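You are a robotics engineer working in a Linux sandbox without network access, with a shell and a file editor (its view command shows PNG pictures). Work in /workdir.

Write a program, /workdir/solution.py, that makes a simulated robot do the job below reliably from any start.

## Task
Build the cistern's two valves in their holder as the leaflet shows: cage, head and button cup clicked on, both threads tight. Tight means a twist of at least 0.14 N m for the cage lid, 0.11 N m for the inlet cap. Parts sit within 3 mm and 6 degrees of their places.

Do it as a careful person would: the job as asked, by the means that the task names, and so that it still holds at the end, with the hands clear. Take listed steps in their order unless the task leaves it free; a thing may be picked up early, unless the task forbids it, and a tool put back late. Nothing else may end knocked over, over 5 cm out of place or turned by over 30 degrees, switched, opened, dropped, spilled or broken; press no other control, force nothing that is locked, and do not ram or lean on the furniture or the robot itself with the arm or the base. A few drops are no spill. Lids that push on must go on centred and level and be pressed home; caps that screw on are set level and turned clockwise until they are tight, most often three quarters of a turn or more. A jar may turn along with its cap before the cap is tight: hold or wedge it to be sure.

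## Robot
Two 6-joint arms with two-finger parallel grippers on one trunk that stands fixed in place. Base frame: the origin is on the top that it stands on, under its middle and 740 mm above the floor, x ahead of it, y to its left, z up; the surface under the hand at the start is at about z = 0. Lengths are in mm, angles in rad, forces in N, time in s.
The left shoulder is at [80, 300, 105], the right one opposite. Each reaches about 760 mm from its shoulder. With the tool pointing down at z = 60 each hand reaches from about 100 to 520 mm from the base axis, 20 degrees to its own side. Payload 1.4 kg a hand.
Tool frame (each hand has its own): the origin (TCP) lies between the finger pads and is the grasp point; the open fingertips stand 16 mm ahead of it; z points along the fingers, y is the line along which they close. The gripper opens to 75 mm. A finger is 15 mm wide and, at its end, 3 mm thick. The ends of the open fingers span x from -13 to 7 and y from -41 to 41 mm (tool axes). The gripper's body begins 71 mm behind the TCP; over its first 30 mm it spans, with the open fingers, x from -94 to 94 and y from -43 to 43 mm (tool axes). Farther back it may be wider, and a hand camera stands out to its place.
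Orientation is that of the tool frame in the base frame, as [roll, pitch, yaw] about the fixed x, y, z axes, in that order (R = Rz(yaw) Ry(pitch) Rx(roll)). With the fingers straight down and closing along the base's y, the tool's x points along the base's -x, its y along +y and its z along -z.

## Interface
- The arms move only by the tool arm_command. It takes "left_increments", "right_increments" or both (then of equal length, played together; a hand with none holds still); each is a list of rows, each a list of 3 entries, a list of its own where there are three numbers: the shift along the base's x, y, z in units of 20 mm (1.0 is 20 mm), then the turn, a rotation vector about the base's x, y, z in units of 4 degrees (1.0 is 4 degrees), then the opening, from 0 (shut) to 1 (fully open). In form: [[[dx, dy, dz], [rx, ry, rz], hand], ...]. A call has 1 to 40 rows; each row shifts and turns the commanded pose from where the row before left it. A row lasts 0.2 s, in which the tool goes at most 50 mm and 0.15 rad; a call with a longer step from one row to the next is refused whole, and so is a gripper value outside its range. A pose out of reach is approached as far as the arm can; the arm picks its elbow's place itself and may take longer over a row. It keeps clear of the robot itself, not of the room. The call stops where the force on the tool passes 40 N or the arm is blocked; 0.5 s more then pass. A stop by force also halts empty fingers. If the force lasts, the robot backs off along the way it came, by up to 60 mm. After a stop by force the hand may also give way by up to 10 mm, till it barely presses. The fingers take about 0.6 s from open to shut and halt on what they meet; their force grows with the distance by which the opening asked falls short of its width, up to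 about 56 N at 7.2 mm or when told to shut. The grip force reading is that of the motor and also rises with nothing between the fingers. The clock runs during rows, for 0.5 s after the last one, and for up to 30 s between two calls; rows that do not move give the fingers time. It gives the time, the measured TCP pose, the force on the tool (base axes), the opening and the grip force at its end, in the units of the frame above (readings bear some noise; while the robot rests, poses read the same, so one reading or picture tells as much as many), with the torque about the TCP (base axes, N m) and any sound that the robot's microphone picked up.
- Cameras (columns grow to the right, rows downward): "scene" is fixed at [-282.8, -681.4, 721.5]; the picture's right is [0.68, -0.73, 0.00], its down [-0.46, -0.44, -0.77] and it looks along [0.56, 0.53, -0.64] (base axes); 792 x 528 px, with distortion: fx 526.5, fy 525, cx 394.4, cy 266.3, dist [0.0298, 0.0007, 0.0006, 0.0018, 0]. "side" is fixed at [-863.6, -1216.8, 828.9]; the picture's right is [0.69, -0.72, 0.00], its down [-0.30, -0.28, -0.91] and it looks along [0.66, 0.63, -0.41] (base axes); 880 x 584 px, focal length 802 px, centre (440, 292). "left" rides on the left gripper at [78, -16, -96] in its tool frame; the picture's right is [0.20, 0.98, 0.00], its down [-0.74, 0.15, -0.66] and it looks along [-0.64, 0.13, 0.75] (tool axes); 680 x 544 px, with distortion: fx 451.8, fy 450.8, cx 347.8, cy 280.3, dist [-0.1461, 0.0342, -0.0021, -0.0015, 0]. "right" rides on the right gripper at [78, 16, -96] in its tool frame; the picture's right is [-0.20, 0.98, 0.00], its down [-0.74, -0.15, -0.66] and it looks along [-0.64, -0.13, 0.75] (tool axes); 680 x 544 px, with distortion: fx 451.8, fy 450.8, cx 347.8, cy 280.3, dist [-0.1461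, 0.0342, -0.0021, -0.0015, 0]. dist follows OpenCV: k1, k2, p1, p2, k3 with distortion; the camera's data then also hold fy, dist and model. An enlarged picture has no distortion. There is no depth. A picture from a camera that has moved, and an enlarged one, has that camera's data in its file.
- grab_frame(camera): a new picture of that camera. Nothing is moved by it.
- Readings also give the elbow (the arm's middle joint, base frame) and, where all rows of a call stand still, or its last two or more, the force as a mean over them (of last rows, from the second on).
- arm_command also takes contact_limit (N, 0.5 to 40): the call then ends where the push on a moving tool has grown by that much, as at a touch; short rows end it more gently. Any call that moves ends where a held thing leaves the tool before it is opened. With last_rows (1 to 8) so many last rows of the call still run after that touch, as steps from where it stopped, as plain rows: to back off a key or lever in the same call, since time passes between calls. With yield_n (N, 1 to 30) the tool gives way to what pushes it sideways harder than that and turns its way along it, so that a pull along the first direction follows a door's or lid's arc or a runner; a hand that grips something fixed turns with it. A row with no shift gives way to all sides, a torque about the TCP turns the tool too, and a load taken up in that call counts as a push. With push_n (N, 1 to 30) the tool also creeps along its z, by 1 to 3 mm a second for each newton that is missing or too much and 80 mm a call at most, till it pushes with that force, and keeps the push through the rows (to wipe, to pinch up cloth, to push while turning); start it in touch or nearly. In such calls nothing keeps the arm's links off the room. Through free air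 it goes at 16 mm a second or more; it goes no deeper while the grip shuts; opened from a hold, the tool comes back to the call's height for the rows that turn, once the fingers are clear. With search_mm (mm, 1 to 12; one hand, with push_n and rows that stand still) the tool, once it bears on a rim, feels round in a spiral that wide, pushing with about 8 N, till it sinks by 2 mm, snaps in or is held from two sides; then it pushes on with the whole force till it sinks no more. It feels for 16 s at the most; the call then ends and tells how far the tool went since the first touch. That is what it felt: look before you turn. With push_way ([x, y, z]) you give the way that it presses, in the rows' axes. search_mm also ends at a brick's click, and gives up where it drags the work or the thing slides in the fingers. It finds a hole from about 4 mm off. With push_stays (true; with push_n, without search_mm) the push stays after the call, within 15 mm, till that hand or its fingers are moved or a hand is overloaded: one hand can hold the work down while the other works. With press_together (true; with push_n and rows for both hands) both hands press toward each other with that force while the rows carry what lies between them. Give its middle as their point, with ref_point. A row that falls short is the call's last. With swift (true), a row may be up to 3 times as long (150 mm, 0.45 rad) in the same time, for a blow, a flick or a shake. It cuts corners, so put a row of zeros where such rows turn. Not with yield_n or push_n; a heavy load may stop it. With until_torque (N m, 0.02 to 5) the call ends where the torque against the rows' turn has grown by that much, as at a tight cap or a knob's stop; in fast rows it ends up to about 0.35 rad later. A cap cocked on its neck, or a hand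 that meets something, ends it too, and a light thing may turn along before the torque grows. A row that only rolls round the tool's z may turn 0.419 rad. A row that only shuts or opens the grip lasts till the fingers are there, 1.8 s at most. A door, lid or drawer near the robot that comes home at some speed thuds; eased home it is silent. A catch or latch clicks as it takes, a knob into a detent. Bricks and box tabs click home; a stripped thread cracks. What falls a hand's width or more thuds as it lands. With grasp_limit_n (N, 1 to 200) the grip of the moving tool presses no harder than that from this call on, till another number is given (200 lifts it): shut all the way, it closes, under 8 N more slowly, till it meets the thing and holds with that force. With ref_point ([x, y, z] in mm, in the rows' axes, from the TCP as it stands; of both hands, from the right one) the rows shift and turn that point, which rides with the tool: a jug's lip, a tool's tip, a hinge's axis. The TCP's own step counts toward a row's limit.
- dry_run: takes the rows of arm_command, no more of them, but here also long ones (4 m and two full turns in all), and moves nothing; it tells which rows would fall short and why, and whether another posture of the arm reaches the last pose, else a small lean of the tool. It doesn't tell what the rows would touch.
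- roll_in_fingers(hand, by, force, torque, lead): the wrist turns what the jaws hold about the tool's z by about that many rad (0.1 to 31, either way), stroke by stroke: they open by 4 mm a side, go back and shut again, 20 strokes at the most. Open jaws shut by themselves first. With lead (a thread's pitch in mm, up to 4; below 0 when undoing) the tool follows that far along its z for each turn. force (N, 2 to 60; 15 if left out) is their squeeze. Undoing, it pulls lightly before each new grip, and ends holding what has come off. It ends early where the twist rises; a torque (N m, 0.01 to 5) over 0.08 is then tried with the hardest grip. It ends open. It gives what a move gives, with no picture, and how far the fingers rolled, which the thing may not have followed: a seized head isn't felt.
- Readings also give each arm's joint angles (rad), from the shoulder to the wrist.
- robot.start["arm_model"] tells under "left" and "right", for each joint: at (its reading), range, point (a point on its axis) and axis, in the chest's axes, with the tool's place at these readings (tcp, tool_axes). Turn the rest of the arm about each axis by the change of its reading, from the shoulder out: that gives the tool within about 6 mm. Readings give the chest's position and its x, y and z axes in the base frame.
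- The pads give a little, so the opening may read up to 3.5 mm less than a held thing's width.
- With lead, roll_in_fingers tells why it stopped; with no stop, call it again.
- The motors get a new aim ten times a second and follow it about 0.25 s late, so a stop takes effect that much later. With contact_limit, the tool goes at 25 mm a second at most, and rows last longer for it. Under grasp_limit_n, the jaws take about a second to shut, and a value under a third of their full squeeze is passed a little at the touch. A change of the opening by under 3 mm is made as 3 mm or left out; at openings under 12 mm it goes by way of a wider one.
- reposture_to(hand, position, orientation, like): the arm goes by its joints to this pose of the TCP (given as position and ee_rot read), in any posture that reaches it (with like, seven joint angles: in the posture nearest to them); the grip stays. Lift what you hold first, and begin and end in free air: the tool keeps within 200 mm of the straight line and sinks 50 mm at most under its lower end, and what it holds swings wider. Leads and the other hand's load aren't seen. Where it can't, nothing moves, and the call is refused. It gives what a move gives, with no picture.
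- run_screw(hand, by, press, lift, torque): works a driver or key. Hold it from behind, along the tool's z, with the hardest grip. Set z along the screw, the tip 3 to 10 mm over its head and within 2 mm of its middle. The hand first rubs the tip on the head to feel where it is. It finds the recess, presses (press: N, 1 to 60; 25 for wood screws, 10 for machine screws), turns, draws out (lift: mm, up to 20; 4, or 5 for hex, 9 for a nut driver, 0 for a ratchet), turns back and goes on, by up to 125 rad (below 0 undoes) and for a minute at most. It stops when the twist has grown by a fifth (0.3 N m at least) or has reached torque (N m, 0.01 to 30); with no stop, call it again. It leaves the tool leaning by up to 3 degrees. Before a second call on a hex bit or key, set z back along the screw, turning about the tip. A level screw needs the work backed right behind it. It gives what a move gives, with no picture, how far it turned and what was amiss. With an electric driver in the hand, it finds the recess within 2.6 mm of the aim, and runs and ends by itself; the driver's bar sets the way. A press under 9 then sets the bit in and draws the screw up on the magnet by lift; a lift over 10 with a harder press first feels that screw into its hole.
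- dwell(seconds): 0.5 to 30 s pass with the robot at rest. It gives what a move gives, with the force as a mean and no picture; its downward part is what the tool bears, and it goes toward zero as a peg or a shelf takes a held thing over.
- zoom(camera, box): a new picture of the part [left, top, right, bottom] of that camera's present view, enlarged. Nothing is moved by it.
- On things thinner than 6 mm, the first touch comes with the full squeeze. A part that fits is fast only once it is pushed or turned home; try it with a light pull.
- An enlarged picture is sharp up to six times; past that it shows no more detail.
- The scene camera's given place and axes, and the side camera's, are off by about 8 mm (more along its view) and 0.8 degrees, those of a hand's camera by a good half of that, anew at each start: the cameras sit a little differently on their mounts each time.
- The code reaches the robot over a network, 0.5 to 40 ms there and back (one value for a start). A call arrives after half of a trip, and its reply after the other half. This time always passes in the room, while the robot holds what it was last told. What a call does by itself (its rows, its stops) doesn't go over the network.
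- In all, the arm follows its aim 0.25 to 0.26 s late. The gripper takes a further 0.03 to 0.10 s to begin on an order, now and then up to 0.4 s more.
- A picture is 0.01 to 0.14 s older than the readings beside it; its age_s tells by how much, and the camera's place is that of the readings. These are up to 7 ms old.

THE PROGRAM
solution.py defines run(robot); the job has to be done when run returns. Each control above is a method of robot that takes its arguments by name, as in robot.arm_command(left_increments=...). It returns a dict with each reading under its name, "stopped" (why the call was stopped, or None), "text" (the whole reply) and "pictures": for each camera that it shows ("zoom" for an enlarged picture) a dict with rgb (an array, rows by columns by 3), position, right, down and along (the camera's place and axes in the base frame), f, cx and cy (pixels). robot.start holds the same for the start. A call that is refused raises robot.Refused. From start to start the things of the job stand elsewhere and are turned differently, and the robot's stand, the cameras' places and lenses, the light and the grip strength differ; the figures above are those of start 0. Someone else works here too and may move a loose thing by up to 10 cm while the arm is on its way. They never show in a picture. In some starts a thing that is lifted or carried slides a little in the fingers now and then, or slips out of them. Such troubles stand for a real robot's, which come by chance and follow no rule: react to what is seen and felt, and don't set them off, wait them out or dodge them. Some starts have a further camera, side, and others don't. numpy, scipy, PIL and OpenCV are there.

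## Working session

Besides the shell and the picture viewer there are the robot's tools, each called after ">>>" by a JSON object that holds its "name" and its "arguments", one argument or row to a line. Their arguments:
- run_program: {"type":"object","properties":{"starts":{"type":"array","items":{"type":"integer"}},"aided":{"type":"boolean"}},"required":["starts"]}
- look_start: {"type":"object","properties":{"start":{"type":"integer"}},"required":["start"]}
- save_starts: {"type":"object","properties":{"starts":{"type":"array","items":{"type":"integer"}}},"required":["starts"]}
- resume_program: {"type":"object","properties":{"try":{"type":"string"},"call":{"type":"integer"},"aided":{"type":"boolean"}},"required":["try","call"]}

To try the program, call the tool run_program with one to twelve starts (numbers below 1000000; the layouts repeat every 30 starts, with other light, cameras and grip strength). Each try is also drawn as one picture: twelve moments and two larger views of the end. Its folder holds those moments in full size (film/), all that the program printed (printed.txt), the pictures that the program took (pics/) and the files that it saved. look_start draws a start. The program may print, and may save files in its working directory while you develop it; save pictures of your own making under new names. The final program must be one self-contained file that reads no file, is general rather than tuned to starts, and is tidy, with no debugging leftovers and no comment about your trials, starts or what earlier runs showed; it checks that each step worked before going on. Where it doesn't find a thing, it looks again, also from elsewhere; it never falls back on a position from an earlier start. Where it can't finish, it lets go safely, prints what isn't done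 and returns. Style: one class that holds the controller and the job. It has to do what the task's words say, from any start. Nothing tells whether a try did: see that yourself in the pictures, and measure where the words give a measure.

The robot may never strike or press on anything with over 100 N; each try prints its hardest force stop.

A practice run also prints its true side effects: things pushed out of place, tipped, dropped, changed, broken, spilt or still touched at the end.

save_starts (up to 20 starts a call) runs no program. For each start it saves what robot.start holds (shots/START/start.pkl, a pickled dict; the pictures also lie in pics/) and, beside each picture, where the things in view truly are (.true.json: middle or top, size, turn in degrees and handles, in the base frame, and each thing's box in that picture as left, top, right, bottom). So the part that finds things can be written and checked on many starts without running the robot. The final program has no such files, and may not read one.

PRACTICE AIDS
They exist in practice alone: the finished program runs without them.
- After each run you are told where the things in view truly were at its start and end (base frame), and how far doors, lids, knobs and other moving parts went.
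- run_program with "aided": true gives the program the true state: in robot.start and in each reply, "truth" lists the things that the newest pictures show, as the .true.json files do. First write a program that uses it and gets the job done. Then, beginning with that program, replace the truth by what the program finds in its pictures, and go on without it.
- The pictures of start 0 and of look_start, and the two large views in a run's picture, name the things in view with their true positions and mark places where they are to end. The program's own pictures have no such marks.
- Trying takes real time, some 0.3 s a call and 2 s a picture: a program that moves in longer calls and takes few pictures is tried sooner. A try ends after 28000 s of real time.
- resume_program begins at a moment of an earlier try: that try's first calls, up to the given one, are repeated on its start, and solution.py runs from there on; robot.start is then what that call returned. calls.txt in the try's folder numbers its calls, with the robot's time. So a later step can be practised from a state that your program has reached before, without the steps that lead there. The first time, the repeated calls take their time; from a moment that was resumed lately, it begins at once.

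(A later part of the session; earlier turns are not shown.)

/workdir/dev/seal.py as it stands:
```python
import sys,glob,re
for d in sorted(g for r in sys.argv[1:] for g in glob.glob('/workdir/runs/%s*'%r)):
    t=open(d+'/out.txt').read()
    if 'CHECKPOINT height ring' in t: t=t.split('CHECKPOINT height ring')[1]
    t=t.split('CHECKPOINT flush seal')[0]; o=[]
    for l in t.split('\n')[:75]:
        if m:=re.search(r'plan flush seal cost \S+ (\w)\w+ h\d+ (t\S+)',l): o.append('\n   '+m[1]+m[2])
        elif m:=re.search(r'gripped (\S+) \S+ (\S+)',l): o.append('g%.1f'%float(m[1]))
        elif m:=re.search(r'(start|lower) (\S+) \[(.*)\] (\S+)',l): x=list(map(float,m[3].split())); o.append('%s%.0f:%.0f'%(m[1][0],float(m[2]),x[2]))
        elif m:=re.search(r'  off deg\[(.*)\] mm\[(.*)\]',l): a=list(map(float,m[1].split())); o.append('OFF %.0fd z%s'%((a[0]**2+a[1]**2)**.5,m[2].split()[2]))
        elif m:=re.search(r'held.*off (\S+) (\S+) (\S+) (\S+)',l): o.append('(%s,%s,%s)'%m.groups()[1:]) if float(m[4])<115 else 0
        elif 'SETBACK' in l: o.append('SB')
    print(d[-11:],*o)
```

```bash
cd /workdir; sed -n 290,540p src/5_see.py; cat dev/e_job.py dev/e_seal.py dev/res.sh dev/e_res.py dev/ed.py
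```

```text
                        continue
                    fit.state, fit.level, middle = state, level, apply(fit.pose, shape(name).middle)
                    strict = (name == 'holder' or shape(name).height > 100 and not astray
                              or shape(name).colour == 'chrome' and state != 'upright' and fit.free < .7
                              or any(d.name == name and norm((d.pose - fit.pose)[:3, 3]) < 30 for d in self.decoys))
                    if quality(fit) * min(1, .3 + fit.share) >= (SURE if strict else FOUND) and (fit.free > .25 or level):
                        fits.append(fit)
                    elif not any(hint.name == name and norm(hint.spot - middle) < 50 for hint in self.hints):
                        self.hints.append(SimpleNamespace(name=name, spot=middle, worth=quality(fit)))
        taken = []
        for fit in sorted(fits, key=lambda f: -quality(f) - .001 * shape(f.name).height):
            hull = cv2.convexHull(np.float32(fit.uv))
            if fit.name in self.known or any(cv2.intersectConvexConvex(hull, other)[0] > .6 * cv2.contourArea(hull)
                                             for other in taken):
                continue
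            taken.append(hull)
            self.known[fit.name] = thing = self.add_thing(fit.name, fit.pose, LOOSE)
            self.last_seen.pop(fit.name, None)
            self.hints = [hint for hint in self.hints if hint.name != fit.name]
            x, y, _ = apply(fit.pose, shape(fit.name).middle)
            rest = unspun(shift(x, y, fit.level) @ heading(fit.pose) @ rests(fit.name)[fit.state], fit.pose)
            if norm(change(rest, fit.pose)[:3]) < .16:
                thing.prior, thing.sigma = rest, LYING if abs(rest[2, 2]) < .99 else ON_PEG if fit.name in PEGS else STANDING
            self.add_sighting(view, thing, fit)
        if taken:
            self.adjust(view)

    def seen_bare(self, points):
        """For points on the table: has a picture of the survey shown the bare table there?"""
        bare = np.zeros(len(points), bool)
        for glimpse in self.glimpses:
            self.place_view(glimpse)
            near = apply(inverse(glimpse.pose), points)
            bare |= pixels_at(glimpse.bare, project(glimpse, near), False) & (near[:, 2] > 30) & (norm(near) < 650)
        return bare

    def find_leaflet(self):
        """Places the leaflet behind the holder by the outline that its foot leaves on the bare table."""
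        cells = np.mgrid[40:340:4, -400:400:4, 0:1].reshape(3, -1).T
        bare = self.seen_bare(apply(self.known['holder'].pose, cells)).reshape(75, 200)
        x, y, angle = np.mgrid[112:225:4, -108:109:6, -.21:.211:.03].reshape(3, -1)
        places, score = shift(x, y, 0) @ turn('z', angle), 0
        for inward, weight in ((-7, 1), (7, -2)):
            half = LEAFLET_WIDTH / 2 - inward
            foot = [(inward, y, 0) for y in np.linspace(-half, half, 22)]
            foot += [(x, side * half, 0) for x in (12, 22, 32, 42) for side in (-1, 1)]
            i, j = np.moveaxis(np.rint((apply(places, foot)[..., :2] - (40, -400)) / 4).astype(int), -1, 0)
            score = score + weight * bare[np.clip(i, 0, 74), j].mean(1)
        likely = places[score > score.max() - .05]
        if score.max() > .5 and np.ptp(likely[:, 0, 3]) < 17 and np.ptp(likely[:, 1, 3]) < 25:
            self.leaflet = SimpleNamespace(place=shift(likely[:, :3, 3].mean(0)) @ turn('z', likely[:, 1, 0].mean()))

    def grip_frame(self):
        """The frame at the pads that IN_HAND refers to, in the tool's frame."""
        frame, axis = shift(pad_point(self.held.name)), unit(self.held.grip[:3, 2] * (1, 0, 1))
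        frame[:3, :3] = np.c_[np.cross((0, 1, 0), axis), (0, 1, 0), axis]
        return frame

    def measure_held(self, watch=None):
        """Measures the held part in the fingers and against the things around it; the other hand's camera helps
        where it watches that point."""
        held, other = self.held, other_hand(self.held.hand)
        view = self.observe(held.hand)
        frame = view.tool @ self.grip_frame()
        narrowed = min(1, (self.width(held.hand) + .5) / held.width) if held.name in SOFT else 1
        squash = view.tool @ np.diag([1, narrowed, 1, 1]) @ inverse(view.tool)

        def fit_from(moves):
            fits = [fit_shape(view, held.name, frame @ twist(move) @ inverse(frame) @ view.tool @ held.grip, frame,
                              IN_HAND, self.obstacles(), squash=squash) for move in moves]
            return max(filter(None, fits), key=quality, default=None)

        fit = fit_from([np.zeros(6)])
        if not fit or quality(fit) < FOUND:
            a, x, z = np.mgrid[-1.5:1.51:.05, -9:9.1:3, -24:24.1:3].reshape(3, -1)
            moves = np.c_[0 * a, a, 0 * a, x, 0 * a, z]
            score = rank_poses(view, held.name, frame @ twist(moves) @ inverse(frame) @ view.tool @ held.grip,
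                               matching(view, held.name))
            slid = fit_from([*moves[np.argsort(.1 * abs(a) - score)[:6]],
                             *((0, a, 0, x, 0, z) for a in (-.15, 0, .15) for x in (-4, 4) for z in (-7, 0, 7))])
            if slid and quality(slid) > max(TRACKED, quality(fit) + .1 if fit else 0):
                fit, held.grip = slid, inverse(view.tool) @ slid.pose
        thing = self.add_thing(held.name, view.tool @ held.grip, (1, 1, 1, 100, 100, 100))
        carry = adjoint(inverse(held.grip @ shift(shape(held.name).middle)) @ self.grip_frame())
        self.note(view, thing, self.mount[held.hand] @ held.grip, np.zeros(6), carry * np.square(IN_HAND) @ carry.T)
        view.fits[held.name] = fit
        if fit and quality(fit) >= TRACKED:
            self.add_sighting(view, thing, fit)
        self.adjust(view)
        held.grip = inverse(view.tool) @ thing.pose
        if watch is not None and self.watching[other]:
            side = self.watch(other, watch)

            def fit_aside(start):
                return fit_shape(side, held.name, start, shift(start[:3, 3]), (.04, .04, .15, 3, 3, 3), self.obstacles(), 4,
                                 squash)

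            side.fits[held.name] = fit = best_fit(fit_aside, side, thing.pose, (3.5,))
            peg = rectangle(*[PEGS.get(held.name, 0)] * 2, 2, trim=-1)
            if fit and held.name in PEGS and hidden(side, apply(fit.pose, np.vstack(peg)[:, :3]), self.obstacles()).mean() < .65:
                side.fits[held.name] = fit = best_spin(fit_aside, fit)
                spun = unspun(thing.pose, fit.pose)
                if norm(change(spun, thing.pose)[:3]) > .12 and quality(fit) >= TRACKED:
                    thing = self.add_thing(held.name, spun, (1, 1, 1, 100, 100, 100))
                    self.note(view, thing, inverse(view.pose) @ spun, np.zeros(6), carry * np.square(IN_HAND) @ carry.T)
            if fit and quality(fit) >= TRACKED:
                self.add_sighting(side, thing, fit)
                self.adjust(side)
            self.play[held.hand] = view.shot.play
            self.place_view(view)
            held.grip = inverse(view.tool) @ thing.pose
        return thing

    # ------------------------------------------------------------ looking around

    def viewpoints_among(self, hand, q):
        """Those postures in which the camera looks down on the table, its poses there and the hand's lowest point."""
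        inward = -np.sign(ARM_BASE[hand][1]) * q[:, 0]
        q = q[(joint_margin(q) > .13) & (inward > -1.9) & (inward < 1.3) & (abs(q[:, 1]) < 1.25) & (q[:, 2] > .65)]
        tools = true_pose(hand, q, self.errors[hand])
        cameras = tools @ inverse(self.mount[hand])
        low = apply(tools, [(0, 0, 15), (95, 0, -96), (-100, -50, -70), (-100, 50, -70)])[..., 2].min(1)
        keep = (low > 70) & (cameras[:, 2, 3] < 500) & (cameras[:, 2, 2] < -.25) & (cameras[:, 0, 3] > 30)
        return SimpleNamespace(q=q[keep], cameras=cameras[keep], low=low[keep])

    def viewpoints_for(self, hand, spot):
        """Viewpoints that have the spot well above the fingertips in the picture, and a few others."""
        azimuth, dip, far, roll, x, y = self.rng.uniform((0, .1, 230, 0, -.3, .22), (7, 1.4, 560, 7, .3, .38), (30000, 6)).T
        cameras = (shift(spot) @ turn('z', azimuth) @ turn('y', np.pi / 2 + dip) @ shift(0, 0, -far) @ turn('z', roll)
                   @ turn('y', x) @ turn('x', -y))
        q = true_joints(hand, cameras @ self.mount[hand], self.errors[hand])
        return self.viewpoints_among(hand, np.r_[q, self.viewpoints[hand].q[:500]])

    def take_post(self, hand, q, cost, keep_off=(), on_the_way=(), suits=lambda q: True):
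        """Goes to the posture of the lowest cost that suits and has room and a free path."""
        room, tried = self.room(hand, keep_off), 0
        order = np.argsort(cost)[:np.isfinite(cost).sum()]
        for first in range(0, len(order), 200):
            some = q[order[first:first + 200]]
            for goal in islice(filter(suits, some[self.gap(hand, some, np.full(len(some), 4), room) > 22]), 2):
                try:
                    return self.travel(hand, goal, 4, on_the_way)
                except Setback:
                    tried += 1
                    if tried > 4:
                        raise
        raise Setback('there is no free place to look from')

    def suspect(self, spot, radius, weight):
        """Makes the table around a spot more worth a look, and all the rest of it a little."""
        self.unseen += weight * (.01 + np.exp(-(norm((CELLS - spot)[:, :2]) / radius) ** 2))

    def worth(self):
        """How much a look at each of the table's cells may bring."""
        weight = self.unseen * self.on_table(CELLS)
        if 'holder' not in self.known:
            return weight * (.2 + (abs(CELLS[:, 0] - 400) < 120) * (abs(CELLS[:, 1]) < 500))
        x, y, _ = apply(inverse(self.known['holder'].pose), CELLS).T
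        weight *= .1 + (abs(y) < 470) * (x > -350) * (x < 190)
        taken = pack([s for thing in self.known.values() for s in solids_of(thing.name, thing.pose)] + STAND)
        weight *= sphere_gaps(CELLS, 0, taken, table=False) > 5
        return weight if self.leaflet else weight + .3 * (abs(x - 150) < 60) * (abs(y) < 300)

    def survey(self, needed, views):
        """Looks over the table, with a closer look at what seems to be a missing thing, until the needed ones are
        found. Meanwhile the hands stay higher than any part that is still missing."""
        for _ in range(views):
            missing, pools = self.missing(), self.viewpoints
            if self.leaflet and not set(needed) & set(missing):
                return
            weight = self.worth()
            hint = max((h for h in self.hints if h.name in needed and h.worth), key=lambda h: h.worth, default=None)
            if hint and self.leaflet and len(missing) < 5:
                hint.worth = 0
                weight += 20 * np.exp(-(norm((CELLS - hint.spot)[:, :2]) / 60) ** 2)
                pools = {hand: self.viewpoints_for(hand, hint.spot) for hand in HANDS}
            height = max(shape(name).height for name in ['holder', *missing]) + 2
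            cells = np.argsort(-weight * self.rng.uniform(.3, 1, len(weight)))[:700]
            costs = {hand: -self.gain(hand, pools[hand], height + 22, CELLS[cells], weight[cells]) for hand in HANDS}
            hand = min(HANDS, key=lambda h: np.sort(costs[h])[3] * (1 + self.rng.uniform(0, .2)))
            slab = [solid(shift(500, 0, 0), 370, 1000, 0, height)]
            above = self.gap(hand, self.posture(hand)[None], [self.width(hand)], pack(slab))[0] > 0
            self.take_post(hand, pools[hand].q, costs[hand], slab, slab * int(above))
            view = self.observe(hand)
            self.unseen *= 1 - coverage(view.pose[None], CELLS)[0] * np.where(hidden(view, CELLS, self.obstacles()), .2, .85)
            if not self.leaflet:
                bare = cv2.blur(colour_map(view, 'table') * (abs(view.light) < .7), (5, 5)) > .7
                self.glimpses.append(SimpleNamespace(shot=view.shot, f=view.f, centre=view.centre, bare=bare & ~view.fingers))
                if 'holder' in self.known:
                    self.find_leaflet()

    def gain(self, hand, pool, height, cells, weight):
        """How much of the weighted cells a sample of the viewpoints above that height shows, for the way there."""
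        gain = np.full(len(pool.q), -np.inf)
        some = self.rng.permutation(np.flatnonzero(pool.low > height))[:1500]
        shown = coverage(pool.cameras[some], cells)
        best = np.argsort(-shown @ weight)[:300]
        some, shown = some[best], shown[best]
        i, j = np.nonzero(shown)
        for thing in self.obstacles():
            if thing.name not in PARTS:
                back = inverse(thing.pose)
                shown[i, j] *= ~blocks_rays(thing.name, apply(back, cells[j]), apply(back, pool.cameras[some[i], :3, 3]), -8)
        gain[some] = shown @ weight / (1 + travel_distance(pool.q[some], self.posture(hand)) / 3000)
        return gain

    def make_way(self, hand, tools, spot, radius=25, square=False):
        """Has the other hand wait clear of this one at those tool poses, where it sees a circle around the spot past
        this hand at the first of them, and from another side than this hand's camera. A square peg's spin
        shows only when it is seen across a corner."""
        idle, postures = other_hand(hand), true_joints(hand, np.array(tools), self.errors[hand])
        keep_off = [s for q in postures for s in self.arm_solids(hand, q)]
        pool = self.viewpoints_for(idle, spot)
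        cameras = np.r_[pool.cameras, [self.tool(idle) @ inverse(self.mount[idle])]]
        x, y, z = apply(inverse(cameras), spot).T
        sight, far = unit(cameras[:, :3, 3] - spot), norm(cameras[:, :3, 3] - spot)
        cost = 20 * (np.maximum(abs(x / z) - .45, 0) + np.maximum(abs(y / z + .3) - .15, 0)) + 100 * (z < 0)
        cost += 8 * (sight[:, 2] - .45) ** 2 + np.maximum(abs(far - 320) - 70, 0) / 80
        cost += 1.5 * (sight @ unit(apply(tools[0] @ inverse(self.mount[hand]), (0, 0, 0)) - spot)) ** 2
        cost += np.maximum(norm(cameras[:, :2, 3] - ARM_BASE[idle][:2]) - 250, 0) / 200
        if square:
            cost += 20 * np.maximum(abs(unit(sight @ self.known['holder'].pose[:3, :2])).max(1) - .9, 0)
        cost[:-1] += np.maximum(240 - pool.low, 0) / 100 + self.rng.uniform(0, self.boldness, len(pool.q))
        cost[:-1] += travel_distance(pool.q, self.posture(idle)) / 1500
        some = np.r_[np.argsort(cost[:-1])[:1500:2], -1]
        middles, table, _ = self.spheres(hand, postures, np.full(len(postures), self.width(hand)), self.load(hand))
        stacks = [np.c_[apply(self.known[name].pose, part_spheres(name)[:, :3]), part_spheres(name)[:, 3]]
                  for name in self.built if norm(self.known[name].pose[:2, 3] - spot[:2]) > 60]
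        shade = behind_spheres(cameras[some, :3, 3], spot + circle(radius, 0)[::int(radius / 2) + 1, :3],
                               np.vstack([np.c_[middles[0], table[:, 3]][table[:, 4] + abs(table[:, 5]) > 1], *stacks]))
        cost += 8
        cost[some] += 8 * (shade.mean(1) - 1)

        def leaves_room(q):
            return sphere_gaps(middles, table[:, 3], pack(self.arm_solids(idle, q)), table=False).min() > 12

        if not (self.watching[idle] and leaves_room(self.posture(idle)) and cost[-1] < np.sort(cost)[10] + 1.3):
            self.take_post(idle, pool.q, cost[:-1], keep_off, suits=leaves_room)
            self.send(idle, [self.aim[idle]] * 2)
            self.watching[idle] = self.observe(idle).shot

    def watch(self, hand, spot=None):
        """Measures the known things in a new picture; a watching hand can enlarge a spot."""
        view = self.take_view(hand, spot)
        view.fits = self.follow(view)
        return view

def run(robot):
    b=Dev(robot); guarded(b,lambda:(b.look_round(),b.build()))
def seal_exp(b,robot):
    name='flush seal'; G=(8,20,40)[int(abs(robot.start['left_position'][0]*10))%3]
    plan=b.plan(name); b.pick(name,plan)
    if plan.rest is not None: b.put_down(plan.rest); plan=b.plan(name); b.pick(name,plan)
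    held=b.held; hand=held.hand; b.trace('VARIANT',G,plan)
    place,drop=b.set_on()
    def pos(): return (inverse(place)@b.held_pose())[:3,3]
    b.carry_to(place@shift(0,0,100),pace=.15); b.trace('at tip',pos(),b.width(hand))
    b.set_opening(hand,23.6); b.carry_to(place@shift(0,0,98),.9); b.trace('opened',pos(),b.width(hand))
    b.measure_held(apply(place,(0,0,105)))
    b.set_opening(hand,0,grasp_limit_n=G); b.trace('regrip',pos(),b.width(hand))
    b.measure_held(apply(place,(0,0,105)))
    b.trace('RESULT',b.lower(place,np.inf,70,3.5,4)); b.bear_on(place,2); b.measure_held(apply(place,(0,0,75)))
    for g,goal in ((40,50),(20,30),(8,10)):
        b.set_opening(hand,23.6); b.set_opening(hand,0,grasp_limit_n=g)
        b.trace('RESULT',g,b.lower(place,np.inf,goal,3.5,6)); b.bear_on(place,2)
    b.measure_held(apply(place,(0,0,20)))
def job(b,robot):
    b.leave_start(); b.survey(['holder','large gasket','valve seat','flush seal'],36)
    b.survey(b.missing(),12)
    for n in ('large gasket','valve seat'): b.build_in(n)
    if 'flush seal' not in b.known: b.find('flush seal')
    seal_exp(b,robot)
def run(robot):
    b=Dev(robot); guarded(b,lambda:job(b,robot))
#!/bin/bash
# res.sh RUN TAG [tail] [N]: build for resuming at that checkpoint (or at st/N.pkl on top of it)
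cd /workdir/dev; d=$(ls -d /workdir/runs/$1* | sort | head -1); python build.py ${3:-e_res.py}; echo "STATE='$d/ck_$2.pkl ${4:+$d/st/$4.pkl}'" >> /workdir/solution.py; grep "CHECKPOINT ${2//_/ }" $d/out.txt; basename $d
def run(robot):
    b=Dev(robot,STATE); guarded(b,b.build)
def sub(p,*pairs):
    p='/workdir/src/'+__import__('glob').glob(p+'*.py',root_dir='/workdir/src')[0]; s=open(p).read()
    for a,b in zip(pairs[::2],pairs[1::2]):
        assert s.count(a)==1,(p,a,s.count(a)); s=s.replace(a,b)
    open(p,'w').write(s)
def method(p,name,text):
    "replaces a whole method/function"
    import re
    p='/workdir/src/'+__import__('glob').glob(p+'*.py',root_dir='/workdir/src')[0]; s=open(p).read()
    m=re.search(r'^( *)def %s\(.*?(?=^\1(?:def |# ---|@|class )|^[^ \n]|\Z)'%name,s,re.S|re.M); assert m,name
    old=m.group(0); tail=old[len(old.rstrip('\n')):]
    open(p,'w').write(s[:m.start()]+(text.strip('\n')+tail if text else '')+s[m.end():])
```

```bash
cd /workdir; cat src/3_more.py; cat dev/harness.py; cat dev/t56.py; cat dev/sm.sh
```

```text
def quality(fit):
    """How well a fit matches, from 0 to 1."""
    colour = fit.filled * (1 - .6 * fit.spilled)
    return (.6 * fit.rim + .4 * fit.creases) * min(1, .4 + colour) * min(1, 1.3 - .1 * fit.strain)


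def best_fit(fit_from, view, pose, across, along=()):
    """The fit from a pose or, unless that is sure, the best from starts beside it: by so many mm across the view and
    along the thing's axis."""
    fit = fit_from(pose)
    if quality(fit) < SURE if fit else len(along):
        moves = [side * r * way for r in across for way in view.pose[:3, :2].T for side in (-1, 1)]
        moves += [r * pose[:3, 2] for r in along]
        fit = max(filter(None, [fit, *(fit_from(shift(move) @ pose) for move in moves)]), key=quality, default=None)
    return fit


def best_spin(fit_from, fit):
    """The best fit of a part with a square peg, from starts that are turned about its axis."""
    turned = [fit_from(fit.pose @ turn('z', angle)) for angle in np.radians([0, 22, 45, -22])]
    return max(filter(None, [fit, *turned]), key=lambda f: f.rim + f.creases)


def coverage(cameras, points):
    """How well each pose of a hand's camera shows each point on the table, past the shut fingers."""
    x, y, z = np.moveaxis(apply(np.float32(inverse(cameras)), points).astype(np.float32), -1, 0)
    far = np.sqrt(x * x + y * y + z * z)
    within = (abs(x) < .65 * z) & (y > -.52 * z) & (y < .3 * z) & (abs(x) > (y + .25 * z) * .6)
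    return within * np.clip((540 - far) / 160, 0, 1) * np.clip(cameras[:, 2, 3:] / far * 5 - 2, 0, 1)


# ---------------------------------------------------------------- room to move

@lru_cache(None)
def hand_spheres(hand):
    """Spheres that cover a shut gripper: middle (tool frame), radius, how many times the fingertips' room they need,
    and their share of the opening."""
    spheres = [(-82, side * 14, -56, 13, 3, side / 2) for side in (-1, 1)]
    for z in (13, 8.5, 3, -4, -12, -22, -34, -47):
        front, back, inner, outer = (np.interp(-z, -FINGER[:, 0], FINGER[:, k]) for k in range(1, 5))
        radius = (outer - inner) / 2
        spheres += [(x, side * (inner + radius), z, radius + .2, 1 - min(z, 0) / 25, side / 2) for side in (-1, 1)
                    for x in np.linspace(back + radius, front - radius, int((front - back) / (2 * radius + 2.5)) + 2)]
    spheres += [(x, y, -79, 20, 3, 0) for x in (-80, -57, -34, -12) for y in (-30, -10, 10, 30)]
    side = 16 if hand == 'right' else -16
    spheres += [(x, side, -112 + (x + 15) / 6, 12, 3, 0) for x in (10, 30, 50)] + [(80, side, -99, 20, 3, 0)]
    return np.array(spheres + [(-TCP_OFFSET, 0, z, 33, 4, 0) for z in (-105, -135)])


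# The same for the frames at the shoulder, the elbow and the wrist's first joint.
ARM_SPHERES = [np.array([(0, 0, z, 45, 5, 0) for z in (130, 175, 220, 264)]),
               np.array([(-58 * (1 - u), 0, 14 + 238 * u, 42, 5, 0) for u in np.linspace(0, 1, 7)]),
               np.array([(0, 0, 35, 42, 5, 0), (0, 0, WRIST, 42, 5, 0), (-52, 0, WRIST, 38, 5, 0)])]


@lru_cache(None)
def drums(name):
    """A round part as a few full cylinders: bottom, top and radius."""
    rows = [[0, PEG_LENGTH, PEGS[name] * 1.41]] if name in PEGS else []
    for bottom, top, _, radius in shape(name).tubes:
        if rows and abs(radius - rows[-1][2]) < 2.5:
            rows[-1][1:] = top, max(radius, rows[-1][2])
        else:
            rows.append([bottom, top, radius])
    return rows


@lru_cache(None)
def part_spheres(name):
    spheres = []
    for bottom, top, radius in drums(name):
        size = min(radius, max((top - bottom) / 2, 7), 14)
        ring = circle(radius - size, 0)[:, :2] if radius > size + 2 else np.zeros((1, 2))
        levels = np.linspace(bottom + size, top - size, int((top - bottom) / size)) if top - bottom > 2.2 * size else [
            (bottom + top) / 2]
        spheres += [(*p, z, size * 1.15, 1, 0) for p in ring[::len(ring) // 8 + 1] for z in levels]
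    return np.array(spheres)


def solid(pose, half_x, half_y, bottom, top, radius=0):
    """A box along the pose's z axis, grown sideways by a radius; with no width it is a cylinder."""
    return pose @ shift(0, 0, (bottom + top) / 2), (half_x, half_y, (top - bottom) / 2, radius)


def solids_of(name, pose):
    if name not in PARTS:
        return [solid(pose @ shift(x, y, 0), half_x, half_y, z - half_z, z + half_z)
                for x, y, z, half_x, half_y, half_z in shape(name).boxes]
    hollow = shape(name).height if name in GASKETS else 25 * (name == 'valve cage')     # fingers fit in that far
    middle, width = wall_at(name, 4)
    ring = [solid(pose @ shift(p[:3]), 0, 0, 0, hollow, width / 2) for p in circle(middle, 0)[::5]] if hollow else []
    return ring + [solid(pose, 0, 0, max(bottom, hollow), top, radius) for bottom, top, radius in drums(name) if top > hollow]


# The arms' feet and the pole between them.
STAND = [solid(shift(-5, 0, 0), 0, 0, 0, 110, 55), solid(shift(-5, 0, 60) @ turn('y', -.32), 0, 0, 0, 600, 42),
         solid(shift(-100, 0, 0), 0, 0, 560, 760, 110), solid(shift(-400, 0, 0), 150, 1200, 0, 900),
         *[solid(shift(base), *size) for base in ARM_BASE.values() for size in ((0, 0, 0, 150, 48), (36, 102, 0, 5))]]


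def pack(solids):
    poses, sizes = (np.array(column, np.float32) for column in zip(*solids))
    return poses[:, :3, 3], poses[:, :3, :3], sizes, np.hypot(norm(sizes[:, :2]) + sizes[:, 3], sizes[:, 2])


def sphere_gaps(centres, radii, room, horizon=35, table=True):
    """For each sphere, its distance from the table or the nearest of the packed solids, up to the horizon."""
    middles, axes, sizes, reach = room
    flat, radii = centres.reshape(-1, 3).astype(np.float32), np.broadcast_to(radii, centres.shape[:-1]).ravel()
    squared = (flat ** 2).sum(1)[:, None] - 2 * flat @ middles.T + (middles ** 2).sum(1)
    i, j = np.nonzero(squared < (reach + np.float32(radii + horizon)[:, None]) ** 2)
    x, y, z = (abs(np.einsum('nk,nkl->nl', flat[i] - middles[j], axes[j])) - sizes[j, :3]).T

    def combined(a, b):
        return np.hypot(np.maximum(a, 0), np.maximum(b, 0)) + np.minimum(np.maximum(a, b), 0)

    distance = flat[:, 2] + (0 if table else 1000)
    np.minimum.at(distance, i, combined(combined(x, y) - sizes[j, 3], z))
    return np.minimum(distance - radii, horizon).reshape(centres.shape[:-1])


def travel_distance(a, b):
    """About how far, in mm, the hand's farthest corner goes between two postures (joints, and perhaps opening)."""
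    return norm((a - b) * (450, 450, 400, 270, 200, 130, .5)[:np.shape(a)[-1]])


def find_path(gap, start, goal, margin, rng):
    """Postures from start to goal whose straight links keep the margin, or less near cramped ends; None if none is
    found. Two trees grow towards each other, and the path is then shortened."""
    ends = gap(np.array([start, goal])) - 1

    def reach(a, b):
        qs = np.linspace(a, b, int(travel_distance(a, b) / 12) + 2)
        near = [end + .12 * travel_distance(qs, q) for end, q in zip(ends, (start, goal))]
        blocked = np.flatnonzero(gap(qs) < np.minimum(np.minimum(*near), margin))
        return (qs[max(blocked[0] - 2, 0)], False) if len(blocked) else (b, True)

    def grow(tree, target):
        branch = min(tree, key=lambda path: travel_distance(path[-1], target))
        tip, arrived = reach(branch[-1], target)
        if arrived or travel_distance(tip, branch[-1]) > 15:
            tree.append(branch + [tip])
        return tree[-1], arrived

    if reach(start, goal)[1]:
        return [start, goal]
    trees = [[start]], [[goal]]
    for i in range(300):
        target = start + rng.uniform() * (goal - start)
        target[:6] = np.clip(rng.normal(target[:6], min(.25 + i / 100, .9)), JOINT_MIN + .08, JOINT_MAX - .08)
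        own, _ = grow(trees[i % 2], target)
        other, met = grow(trees[1 - i % 2], own[-1])
        if met:
            path = (own + other[-2::-1])[::-1 if i % 2 else 1]
            break
    else:
        return None
    for _ in range(12):
        i, j = sorted(rng.choice(len(path) - 1, 2, replace=False))
        a, b = (path[k] + rng.uniform() * (path[k + 1] - path[k]) for k in (i, j))
        if reach(a, b)[1]:
            path[i + 1:j + 1] = [a, b]
    short = [0]
    while short[-1] < len(path) - 1:
        short.append(next(k for k in range(len(path) - 1, short[-1], -1)
                          if k == short[-1] + 1 or reach(path[short[-1]], path[k])[1]))
    return [path[k] for k in short]


# ---------------------------------------------------------------- ways to hold a part

SPINS = np.radians(np.arange(0, 360, 15))
LIFT, ABOVE = 45, 25        # a part is lifted this far, and carried to this far above where it meets its place
RELEASE = 11                # the fingers open by this much to let go


def clockwise_room(free):
    """For each spin, how many steps of SPINS it can be turned clockwise through free ones (8 at most)."""
    return np.cumprod([np.roll(free, k, -1) for k in range(1, 9)], 0).sum(0)


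def wall_at(name, height):
    """The mean radius and the thickness of a part's wall at that height."""
    return next(((inner + outer) / 2, outer - inner) for _, top, inner, outer in shape(name).tubes if height < top)


def pad_point(name):
    """Where a part's axis passes between the fingers: low parts are taken with the very tips."""
    tall = shape(name).height > 35.5 and name != 'inlet head'
    return np.array((2.5, 0, 12.3) if name in GASKETS else (-1, 0, 7) if name in PEGS else (-2, 0, 4) if tall else (1, 0, 10))


@lru_cache(None)
def grasps(name):
    """The kinds of hold on a part: the tool's poses in its frame for all spins about its axis, the width between the
    fingers and a cost. The cage can also be pinched by the wall at its foot, which reaches farther."""
    tilts = [*range(-150, 1, 15), 15, 25, 35, 44, 50, 56, 65, *range(75, 151, 15)]
    holds = [(height, tilt, name in GASKETS, .3 * rank) for rank, height in enumerate(STEPS[name].holds) for tilt in tilts]
    holds += [(4, tilt, True, 0) for tilt in (-165, -150, 150, 165, 180) if name == 'valve cage']
    kinds = []
    for height, tilt, by_wall, cost in holds:
        (radius, thickness), tilt = wall_at(name, height), np.radians(tilt)
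        for aside in (-radius, radius) if by_wall else (0,):
            tools = turn('z', SPINS) @ shift(0, aside, height) @ leaning(0, tilt) @ shift(-pad_point(name))
            width = thickness if by_wall else 2 * radius + thickness
            kinds.append((tools, [width], cost + .6 * (abs(tilt) - .25) ** 2 + .8 * (tilt < 0)))
    return SimpleNamespace(**dict(zip(('tools', 'width', 'cost'), map(np.array, zip(*kinds)))))


import pickle, time, os, sys, traceback
np.set_printoptions(precision=2, suppress=True, linewidth=220)
def fmt(x):
    if isinstance(x,SimpleNamespace) and hasattr(x,'hold'):
        return 'cost %.1f %s h%.0f t%.0f open %.0f rest %s'%(x.cost,x.hand,(x.hold@shift(1,0,10))[2,3],np.degrees(np.arctan2(-x.hold[2,0],-x.hold[2,2])),x.opening,None if x.rest is None else (x.rest[:2,3].round(),x.rest[:3,2].round(1)))
    if isinstance(x,(float,np.floating)): return '%.2f'%x
    if isinstance(x,np.ndarray) and x.shape==(6,): return 'deg%s mm%s'%(np.degrees(x[:3]).round(1),x[3:].round(1))
    if isinstance(x,np.ndarray): return str(x.round(1))
    return str(x)
class Dev(ValveBuilder):
    def __init__(s,robot,state=None):
        s.n=0; s.log=[]; s.f=open('out.txt','w'); os.makedirs('v',exist_ok=True); s.t0=time.process_time(); s.pending=[]
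        if state:
            s.fastened=set(); s.twists={}; s.shunned={h:[] for h in HANDS}; s.boldness=0; s.unseen=np.full(len(CELLS),.05); s.hints=[]; s.decoys=[]; s.astray=set()
            for f in state.split(): s.__dict__.update(pickle.load(open(f,'rb')))
            s.robot=SimpleNamespace(start={**robot.start,'pictures':s.pics0},**{k:getattr(robot,k) for k in('arm_command','grab_frame','zoom','dwell','dry_run','Refused','reposture_to')})
        else: super().__init__(robot); s.pics0={h:robot.start['pictures'][h] for h in HANDS}
    def checkpoint(s,tag):
        s.flush(); pickle.dump({k:v for k,v in s.__dict__.items() if k not in('robot','f','log','t0','pending','reading')}|{'reading':{k:v for k,v in s.reading.items() if k!='pictures'}},open('ck_%s.pkl'%tag.replace(' ','_'),'wb')); s.trace('CHECKPOINT',tag,'t%.0f c%.0f'%(s.reading['t'],time.process_time()-s.t0))
        pickle.dump(s.log,open('log.pkl','wb'))
    def trace(s,*a): print(s.n,*map(fmt,a),file=s.f,flush=True)
    def call(s,control,**k):
        if control=='arm_command': s.flush()
        if len(s.log)>BUDGET: raise KeyError('budget')
        r=super().call(control,**k); s.n+=1
        s.log.append(dict(n=s.n,control=control,args=k,aim={h:s.aim[h].copy() for h in HANDS},lead={h:s.lead[h].copy() for h in HANDS},where=[f.name for f in traceback.extract_stack()[-6:-1]],r={a:b for a,b in r.items() if a not in('pictures','truth')}))
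        extra=[l for l in r['text'].split('\n') if not l.startswith(('stops so far','t:','left_','right_','chest','right joints','left joints'))]
        if control=='dry_run' and 'short' in r['text']: s.trace('DRY',re.sub(r'row \d+, [\d, ]+ ','',r['text'])[:110])
        if control=='arm_command' and extra: s.trace('TEXT',' | '.join(extra)[:300])
        return r
    def take_view(s,hand,around=None):
        s.dump(); v=super().take_view(hand,around); v.n=s.n; v.tag=hand[0]+('z' if around is not None else ''); s.pending.append(v); return v
    def flush(s):
        for v in s.pending:
            im=np.uint8(np.clip(v.image,0,255)); txt=[]
            for n,f in getattr(v,'fits',{}).items():
                if not f: continue
                q=quality(f); col=(255,0,255) if q>=TRACKED else (255,255,0)
                for x,y in f.uv[::2]: cv2.circle(im,(int(x*16),int(y*16)),10,col,-1,cv2.LINE_AA,4)
                cv2.putText(im,'%s %.2f'%(n.split()[-1],q),tuple(np.int32(f.uv.mean(0))),0,.6,col,2); txt.append('%s %.2f'%(n,q))
            cv2.imwrite('v/%04d%s.jpg'%(v.n,v.tag),im[:,:,::-1],[1,85])
        s.pending=[]
    def dump(s):
        os.makedirs('st',exist_ok=True); pickle.dump({k:v for k,v in s.__dict__.items() if k not in('robot','f','log','t0','pending','reading','viewpoints','glimpses','pics0')}|{'reading':{k:v for k,v in s.reading.items() if k!='pictures'}},open('st/%d.pkl'%s.n,'wb'))
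    def measure_held(s,watch=None):
        g=s.held.grip; t=super().measure_held(watch); n=s.held.name
        qs=['%s %.2f'%(v.tag,quality(v.fits[n]) if v.fits.get(n) else -1) for v in s.pending[-2:]]
        d=change(g,s.held.grip); o=change(np.eye(4),inverse(s.place_of(n))@t.pose@turn('z',-np.arctan2(*(inverse(s.place_of(n))@t.pose)[[1,0],0])))
        s.trace(' held',*qs,'dg %.1fd %.1f'%(np.degrees(norm(d[:3])),norm(d[3:])),'off %.1fd %.1f %.1f %.1f'%(np.degrees(norm(o[:2])),*o[3:]) if watch is not None else '')
        return t
    def forget(s,name,mistrust=False): s.trace("forget",name,mistrust); super().forget(name,mistrust)
    def look_round(s): super().look_round(); s.report(); s.checkpoint('survey')
    def build_in(s,name):
        if name not in s.built: super().build_in(name); s.checkpoint(name)
    def report(s):
        s.trace('known','; '.join('%s %d %.2f %s'%(n.split()[-1],t.hits,t.quality,apply(t.pose,shape(n).middle).round().astype(int)) for n,t in s.known.items()),'MISSING',s.missing(),'leaflet',s.leaflet and (s.leaflet.place[:2,3],np.degrees(s.leaflet.place[1,0]).round()))
def guarded(b,f):
    try: f()
    except Exception as e: b.trace(repr(e) if isinstance(e,Setback) else traceback.format_exc()[-700:]); print(repr(e)[:100])
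    b.flush(); pickle.dump(b.log,open('log.pkl','wb'))
BUDGET=1700
from t41 import *
name='flush seal'; seen=set()
for d in sorted(glob.glob('/workdir/runs/0[45]*/ck_height_ring.pkl'))[::-1]:
    run=d.split('/')[-2]; lay=int(run.split('start')[1])%30
    if lay in seen or run[:3]=='050': continue
    seen.add(lay)
    b=ValveBuilder.__new__(ValveBuilder); b.__dict__.update(pickle.load(open(d,'rb')))
    place=b.place_of(name); holds=turn('z',SPINS)@shift(0,0,8.8)@leaning(0,np.pi/2)@shift(0,0,-3)
    room=pack(b.scenery(name)); tools=place@shift(0,0,[124,100,76])[:,None]@holds; o=[]
    for hand in HANDS:
        c=b.strain(hand,tools,27,room,force=18).max(0); i=c.argmin()
        q=true_joints(hand,tools[1,i],b.errors[hand])
        o.append('%s n%d c%.1f az%d st%d'%(hand[0],np.isfinite(c).sum(),c.min(),np.degrees(np.arctan2(tools[1,i][1,2],tools[1,i][0,2])),stretch(hand,q,18)) if np.isfinite(c.min()) else hand[0]+' -')
    print(lay,place[:2,3].round(),*o)
#!/bin/bash
# sm.sh RUN: short summary of all starts of a run
for d in /workdir/runs/$1*; do echo "== $(basename $d): $(grep CHECKPOINT $d/out.txt | grep -v thread | awk '{printf "%s:%s ", $1, $(NF-2)}')"; grep -E "SETBACK|Error|Setback|TEXT|NOT DONE" $d/out.txt | grep -v "heard: snap" | cut -c1-${2:-150} | head -${3:-12}; grep -o "MISSING.*leaflet" $d/out.txt | grep -v '\[\]'; done
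```

```bash
cd /workdir/dev; export OMP_NUM_THREADS=1; grep -n "BLOCKS" ../src/*.py | cut -c1-170; python seal.py 052 2>&1 | cut -c1-150 | head -30; grep -h "gripped" ../runs/052*/out.txt | awk '$4>18.5 && $4<18.7 {printf "%s/%s ", $3, $5}'; echo; grep -h "gripped" ../runs/052*/out.txt | awk '$4>11.9 && $4<12.1 {printf "%s/%s ", $3, $5}'
```

```text
../src/1_base.py:86:BLOCKS = {'flush block': (14, 218), 'inlet block': (8.5, -213)}     # half side of the socket, y beside the holder
../src/2_shapes.py:47:    elif name in BLOCKS:
../src/2_shapes.py:50:        edges = rectangle(35, 35, 26, 0, 5) + rectangle(35, 35, 0, 0, 5) + rectangle(*[BLOCKS[name][0]] * 2, 26)
../src/5_see.py:206:        return [name for name in ('holder', *BLOCKS, *PARTS)
../src/5_see.py:219:            for group in (['holder'], BLOCKS, PARTS):
../src/5_see.py:239:        angles = np.radians(np.arange(-70, 71, 5) if name == 'holder' else np.arange(0, 90, 10) if name in BLOCKS
../src/5_see.py:271:            if points[:, 2].min() > 30 and (thing.name in PARTS or set(names) & set(BLOCKS)):
052_start60 
   rt44 g15.4 (-0.5,-0.7,105.2) (-0.1,-0.0,99.2) l4:97 l3:96 l5:94 l7:92 l11:90 l9:88 l13:83 l10:77 l12:64 l11:49 l11:36 l12:20 l12:4 l12:-4 OFF 1d z-
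052_start61 
   lt44 g15.4 
   rt44 g15.4 SB SB 
   rt44 g17.1 SB SB 
   rt44 g12.9 (-0.6,-0.5,104.7) (1.1,-1.3,99.2) l4:97 l3:95 l5:93 l7:92 l11:91 l15:89 l14:86 l15:84 l18:82 l19:77 l20:74 l23:73 l27:72 l31:71 OFF 40d 
   rt75 g17.6 (0.5,-1.0,101.0) l4:103 l8:102 l12:101 l16:100 l20:97 l18:95 l21:94 l25:94 l29:92 SB OFF 6d z99.3 SB 
   rt56 g14.3 (0.9,-1.2,100.6) l4:100 l8:98 l7:96 l9:95 l11:93 l15:92 l19:90 l17:87
052_start62 
   rt44 g11.7 (-0.8,0.4,105.3) (1.3,-1.3,100.2) l4:100 l8:99 l12:95 l10:94 l14:92 l13:90 l17:90 l21:84 l18:81 l22:77 l23:75 l26:75 l30:74 OFF 44d z97.
   rt75 g17.7 (0.1,0.2,101.8) l4:101 l3:101 l7:101 SB SB SB SB SB SB SB SB SB
052_start63 
   lt44 g14.1 
   rt44 g11.7 (-2.1,-1.0,105.6) (-0.6,-0.5,105.8) (-1.0,0.1,100.4) l4:95 l2:96 l6:87 SB SB SB SB SB SB SB SB SB SB
052_start64 
   lt44 g16.8 SB SB 
   lt44 g16.5 (0.6,-0.2,106.1) (0.9,0.7,99.0) l4:99 l8:98 l12:94 l10:93 l14:92 l18:87 l16:84 l18:72 l16:60 l18:44 l17:30 l17:13 l17:-0 OFF 1d z0.2
052_start65 
   lt44 g14.6 (-0.5,-0.1,106.4) (-0.1,-0.3,99.3) l4:96 l3:93 l4:90 l7:86 l8:86 l12:84 l16:83 l20:80 l18:76 l20:75 l24:74 l28:72 l32:70 l28:28 OFF 5d z
   lt50 g17.6 (-0.4,0.0,27.4) l4:25 l8:23 l7:14 l5:2 l7:-3 OFF 0d z-0.4
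052_start66 
   rt35 g15.6 
   lt44 SB SB SB SB SB SB SB SB SB SB
052_start67 
   lt35 g15.4 
   rt44 g11.9 (0.8,-0.4,105.9) (0.5,-0.6,100.5) l4:99 l8:98 l12:97 l11:90 l11:89 l15:87 l14:87 l18:86 l22:81 l19:80 l23:80 l27:79 l31:79 OFF 7d z88. S
   rt50 g17.7 (0.3,-0.2,88.6) l4:88 l8:87 l12:84 l11:81 l13:73 l11:59 l12:43 l11:29 l12:14 l12:-1 OFF 1d z-0.
052_start68 
   rt44 g12.0 (-1.7,0.6,105.1) (-0.4,-0.6,105.1) (0.6,1.2,100.6) l4:99 l3:98 SB OFF 57d z97.2 SB 
15.40/10.50 15.40/10.60 15.40/10.30 17.10/7.00 12.90/13.90 17.60/9.90 14.30/6.80 17.60/11.00 11.70/19.60 17.70/13.30 14.10/13.20 11.70/21.50 16.80/8.40 16.50/7.70 14.60/11.60 17.60/13.90 15.60/11.40 15.40/12.00 11.90/13.50 17.70/11.60 12.00/10.80 18.00/9.60 22.20/9.10 16.10/11.00 16.80/11.10 16.70/12.80 16.80/11.70 16.20/13.00 
9.00/33.40 9.80/11.00 9.20/17.90 10.10/7.50 9.30/18.60 9.90/10.00 9.60/9.70 9.90/8.90 
```

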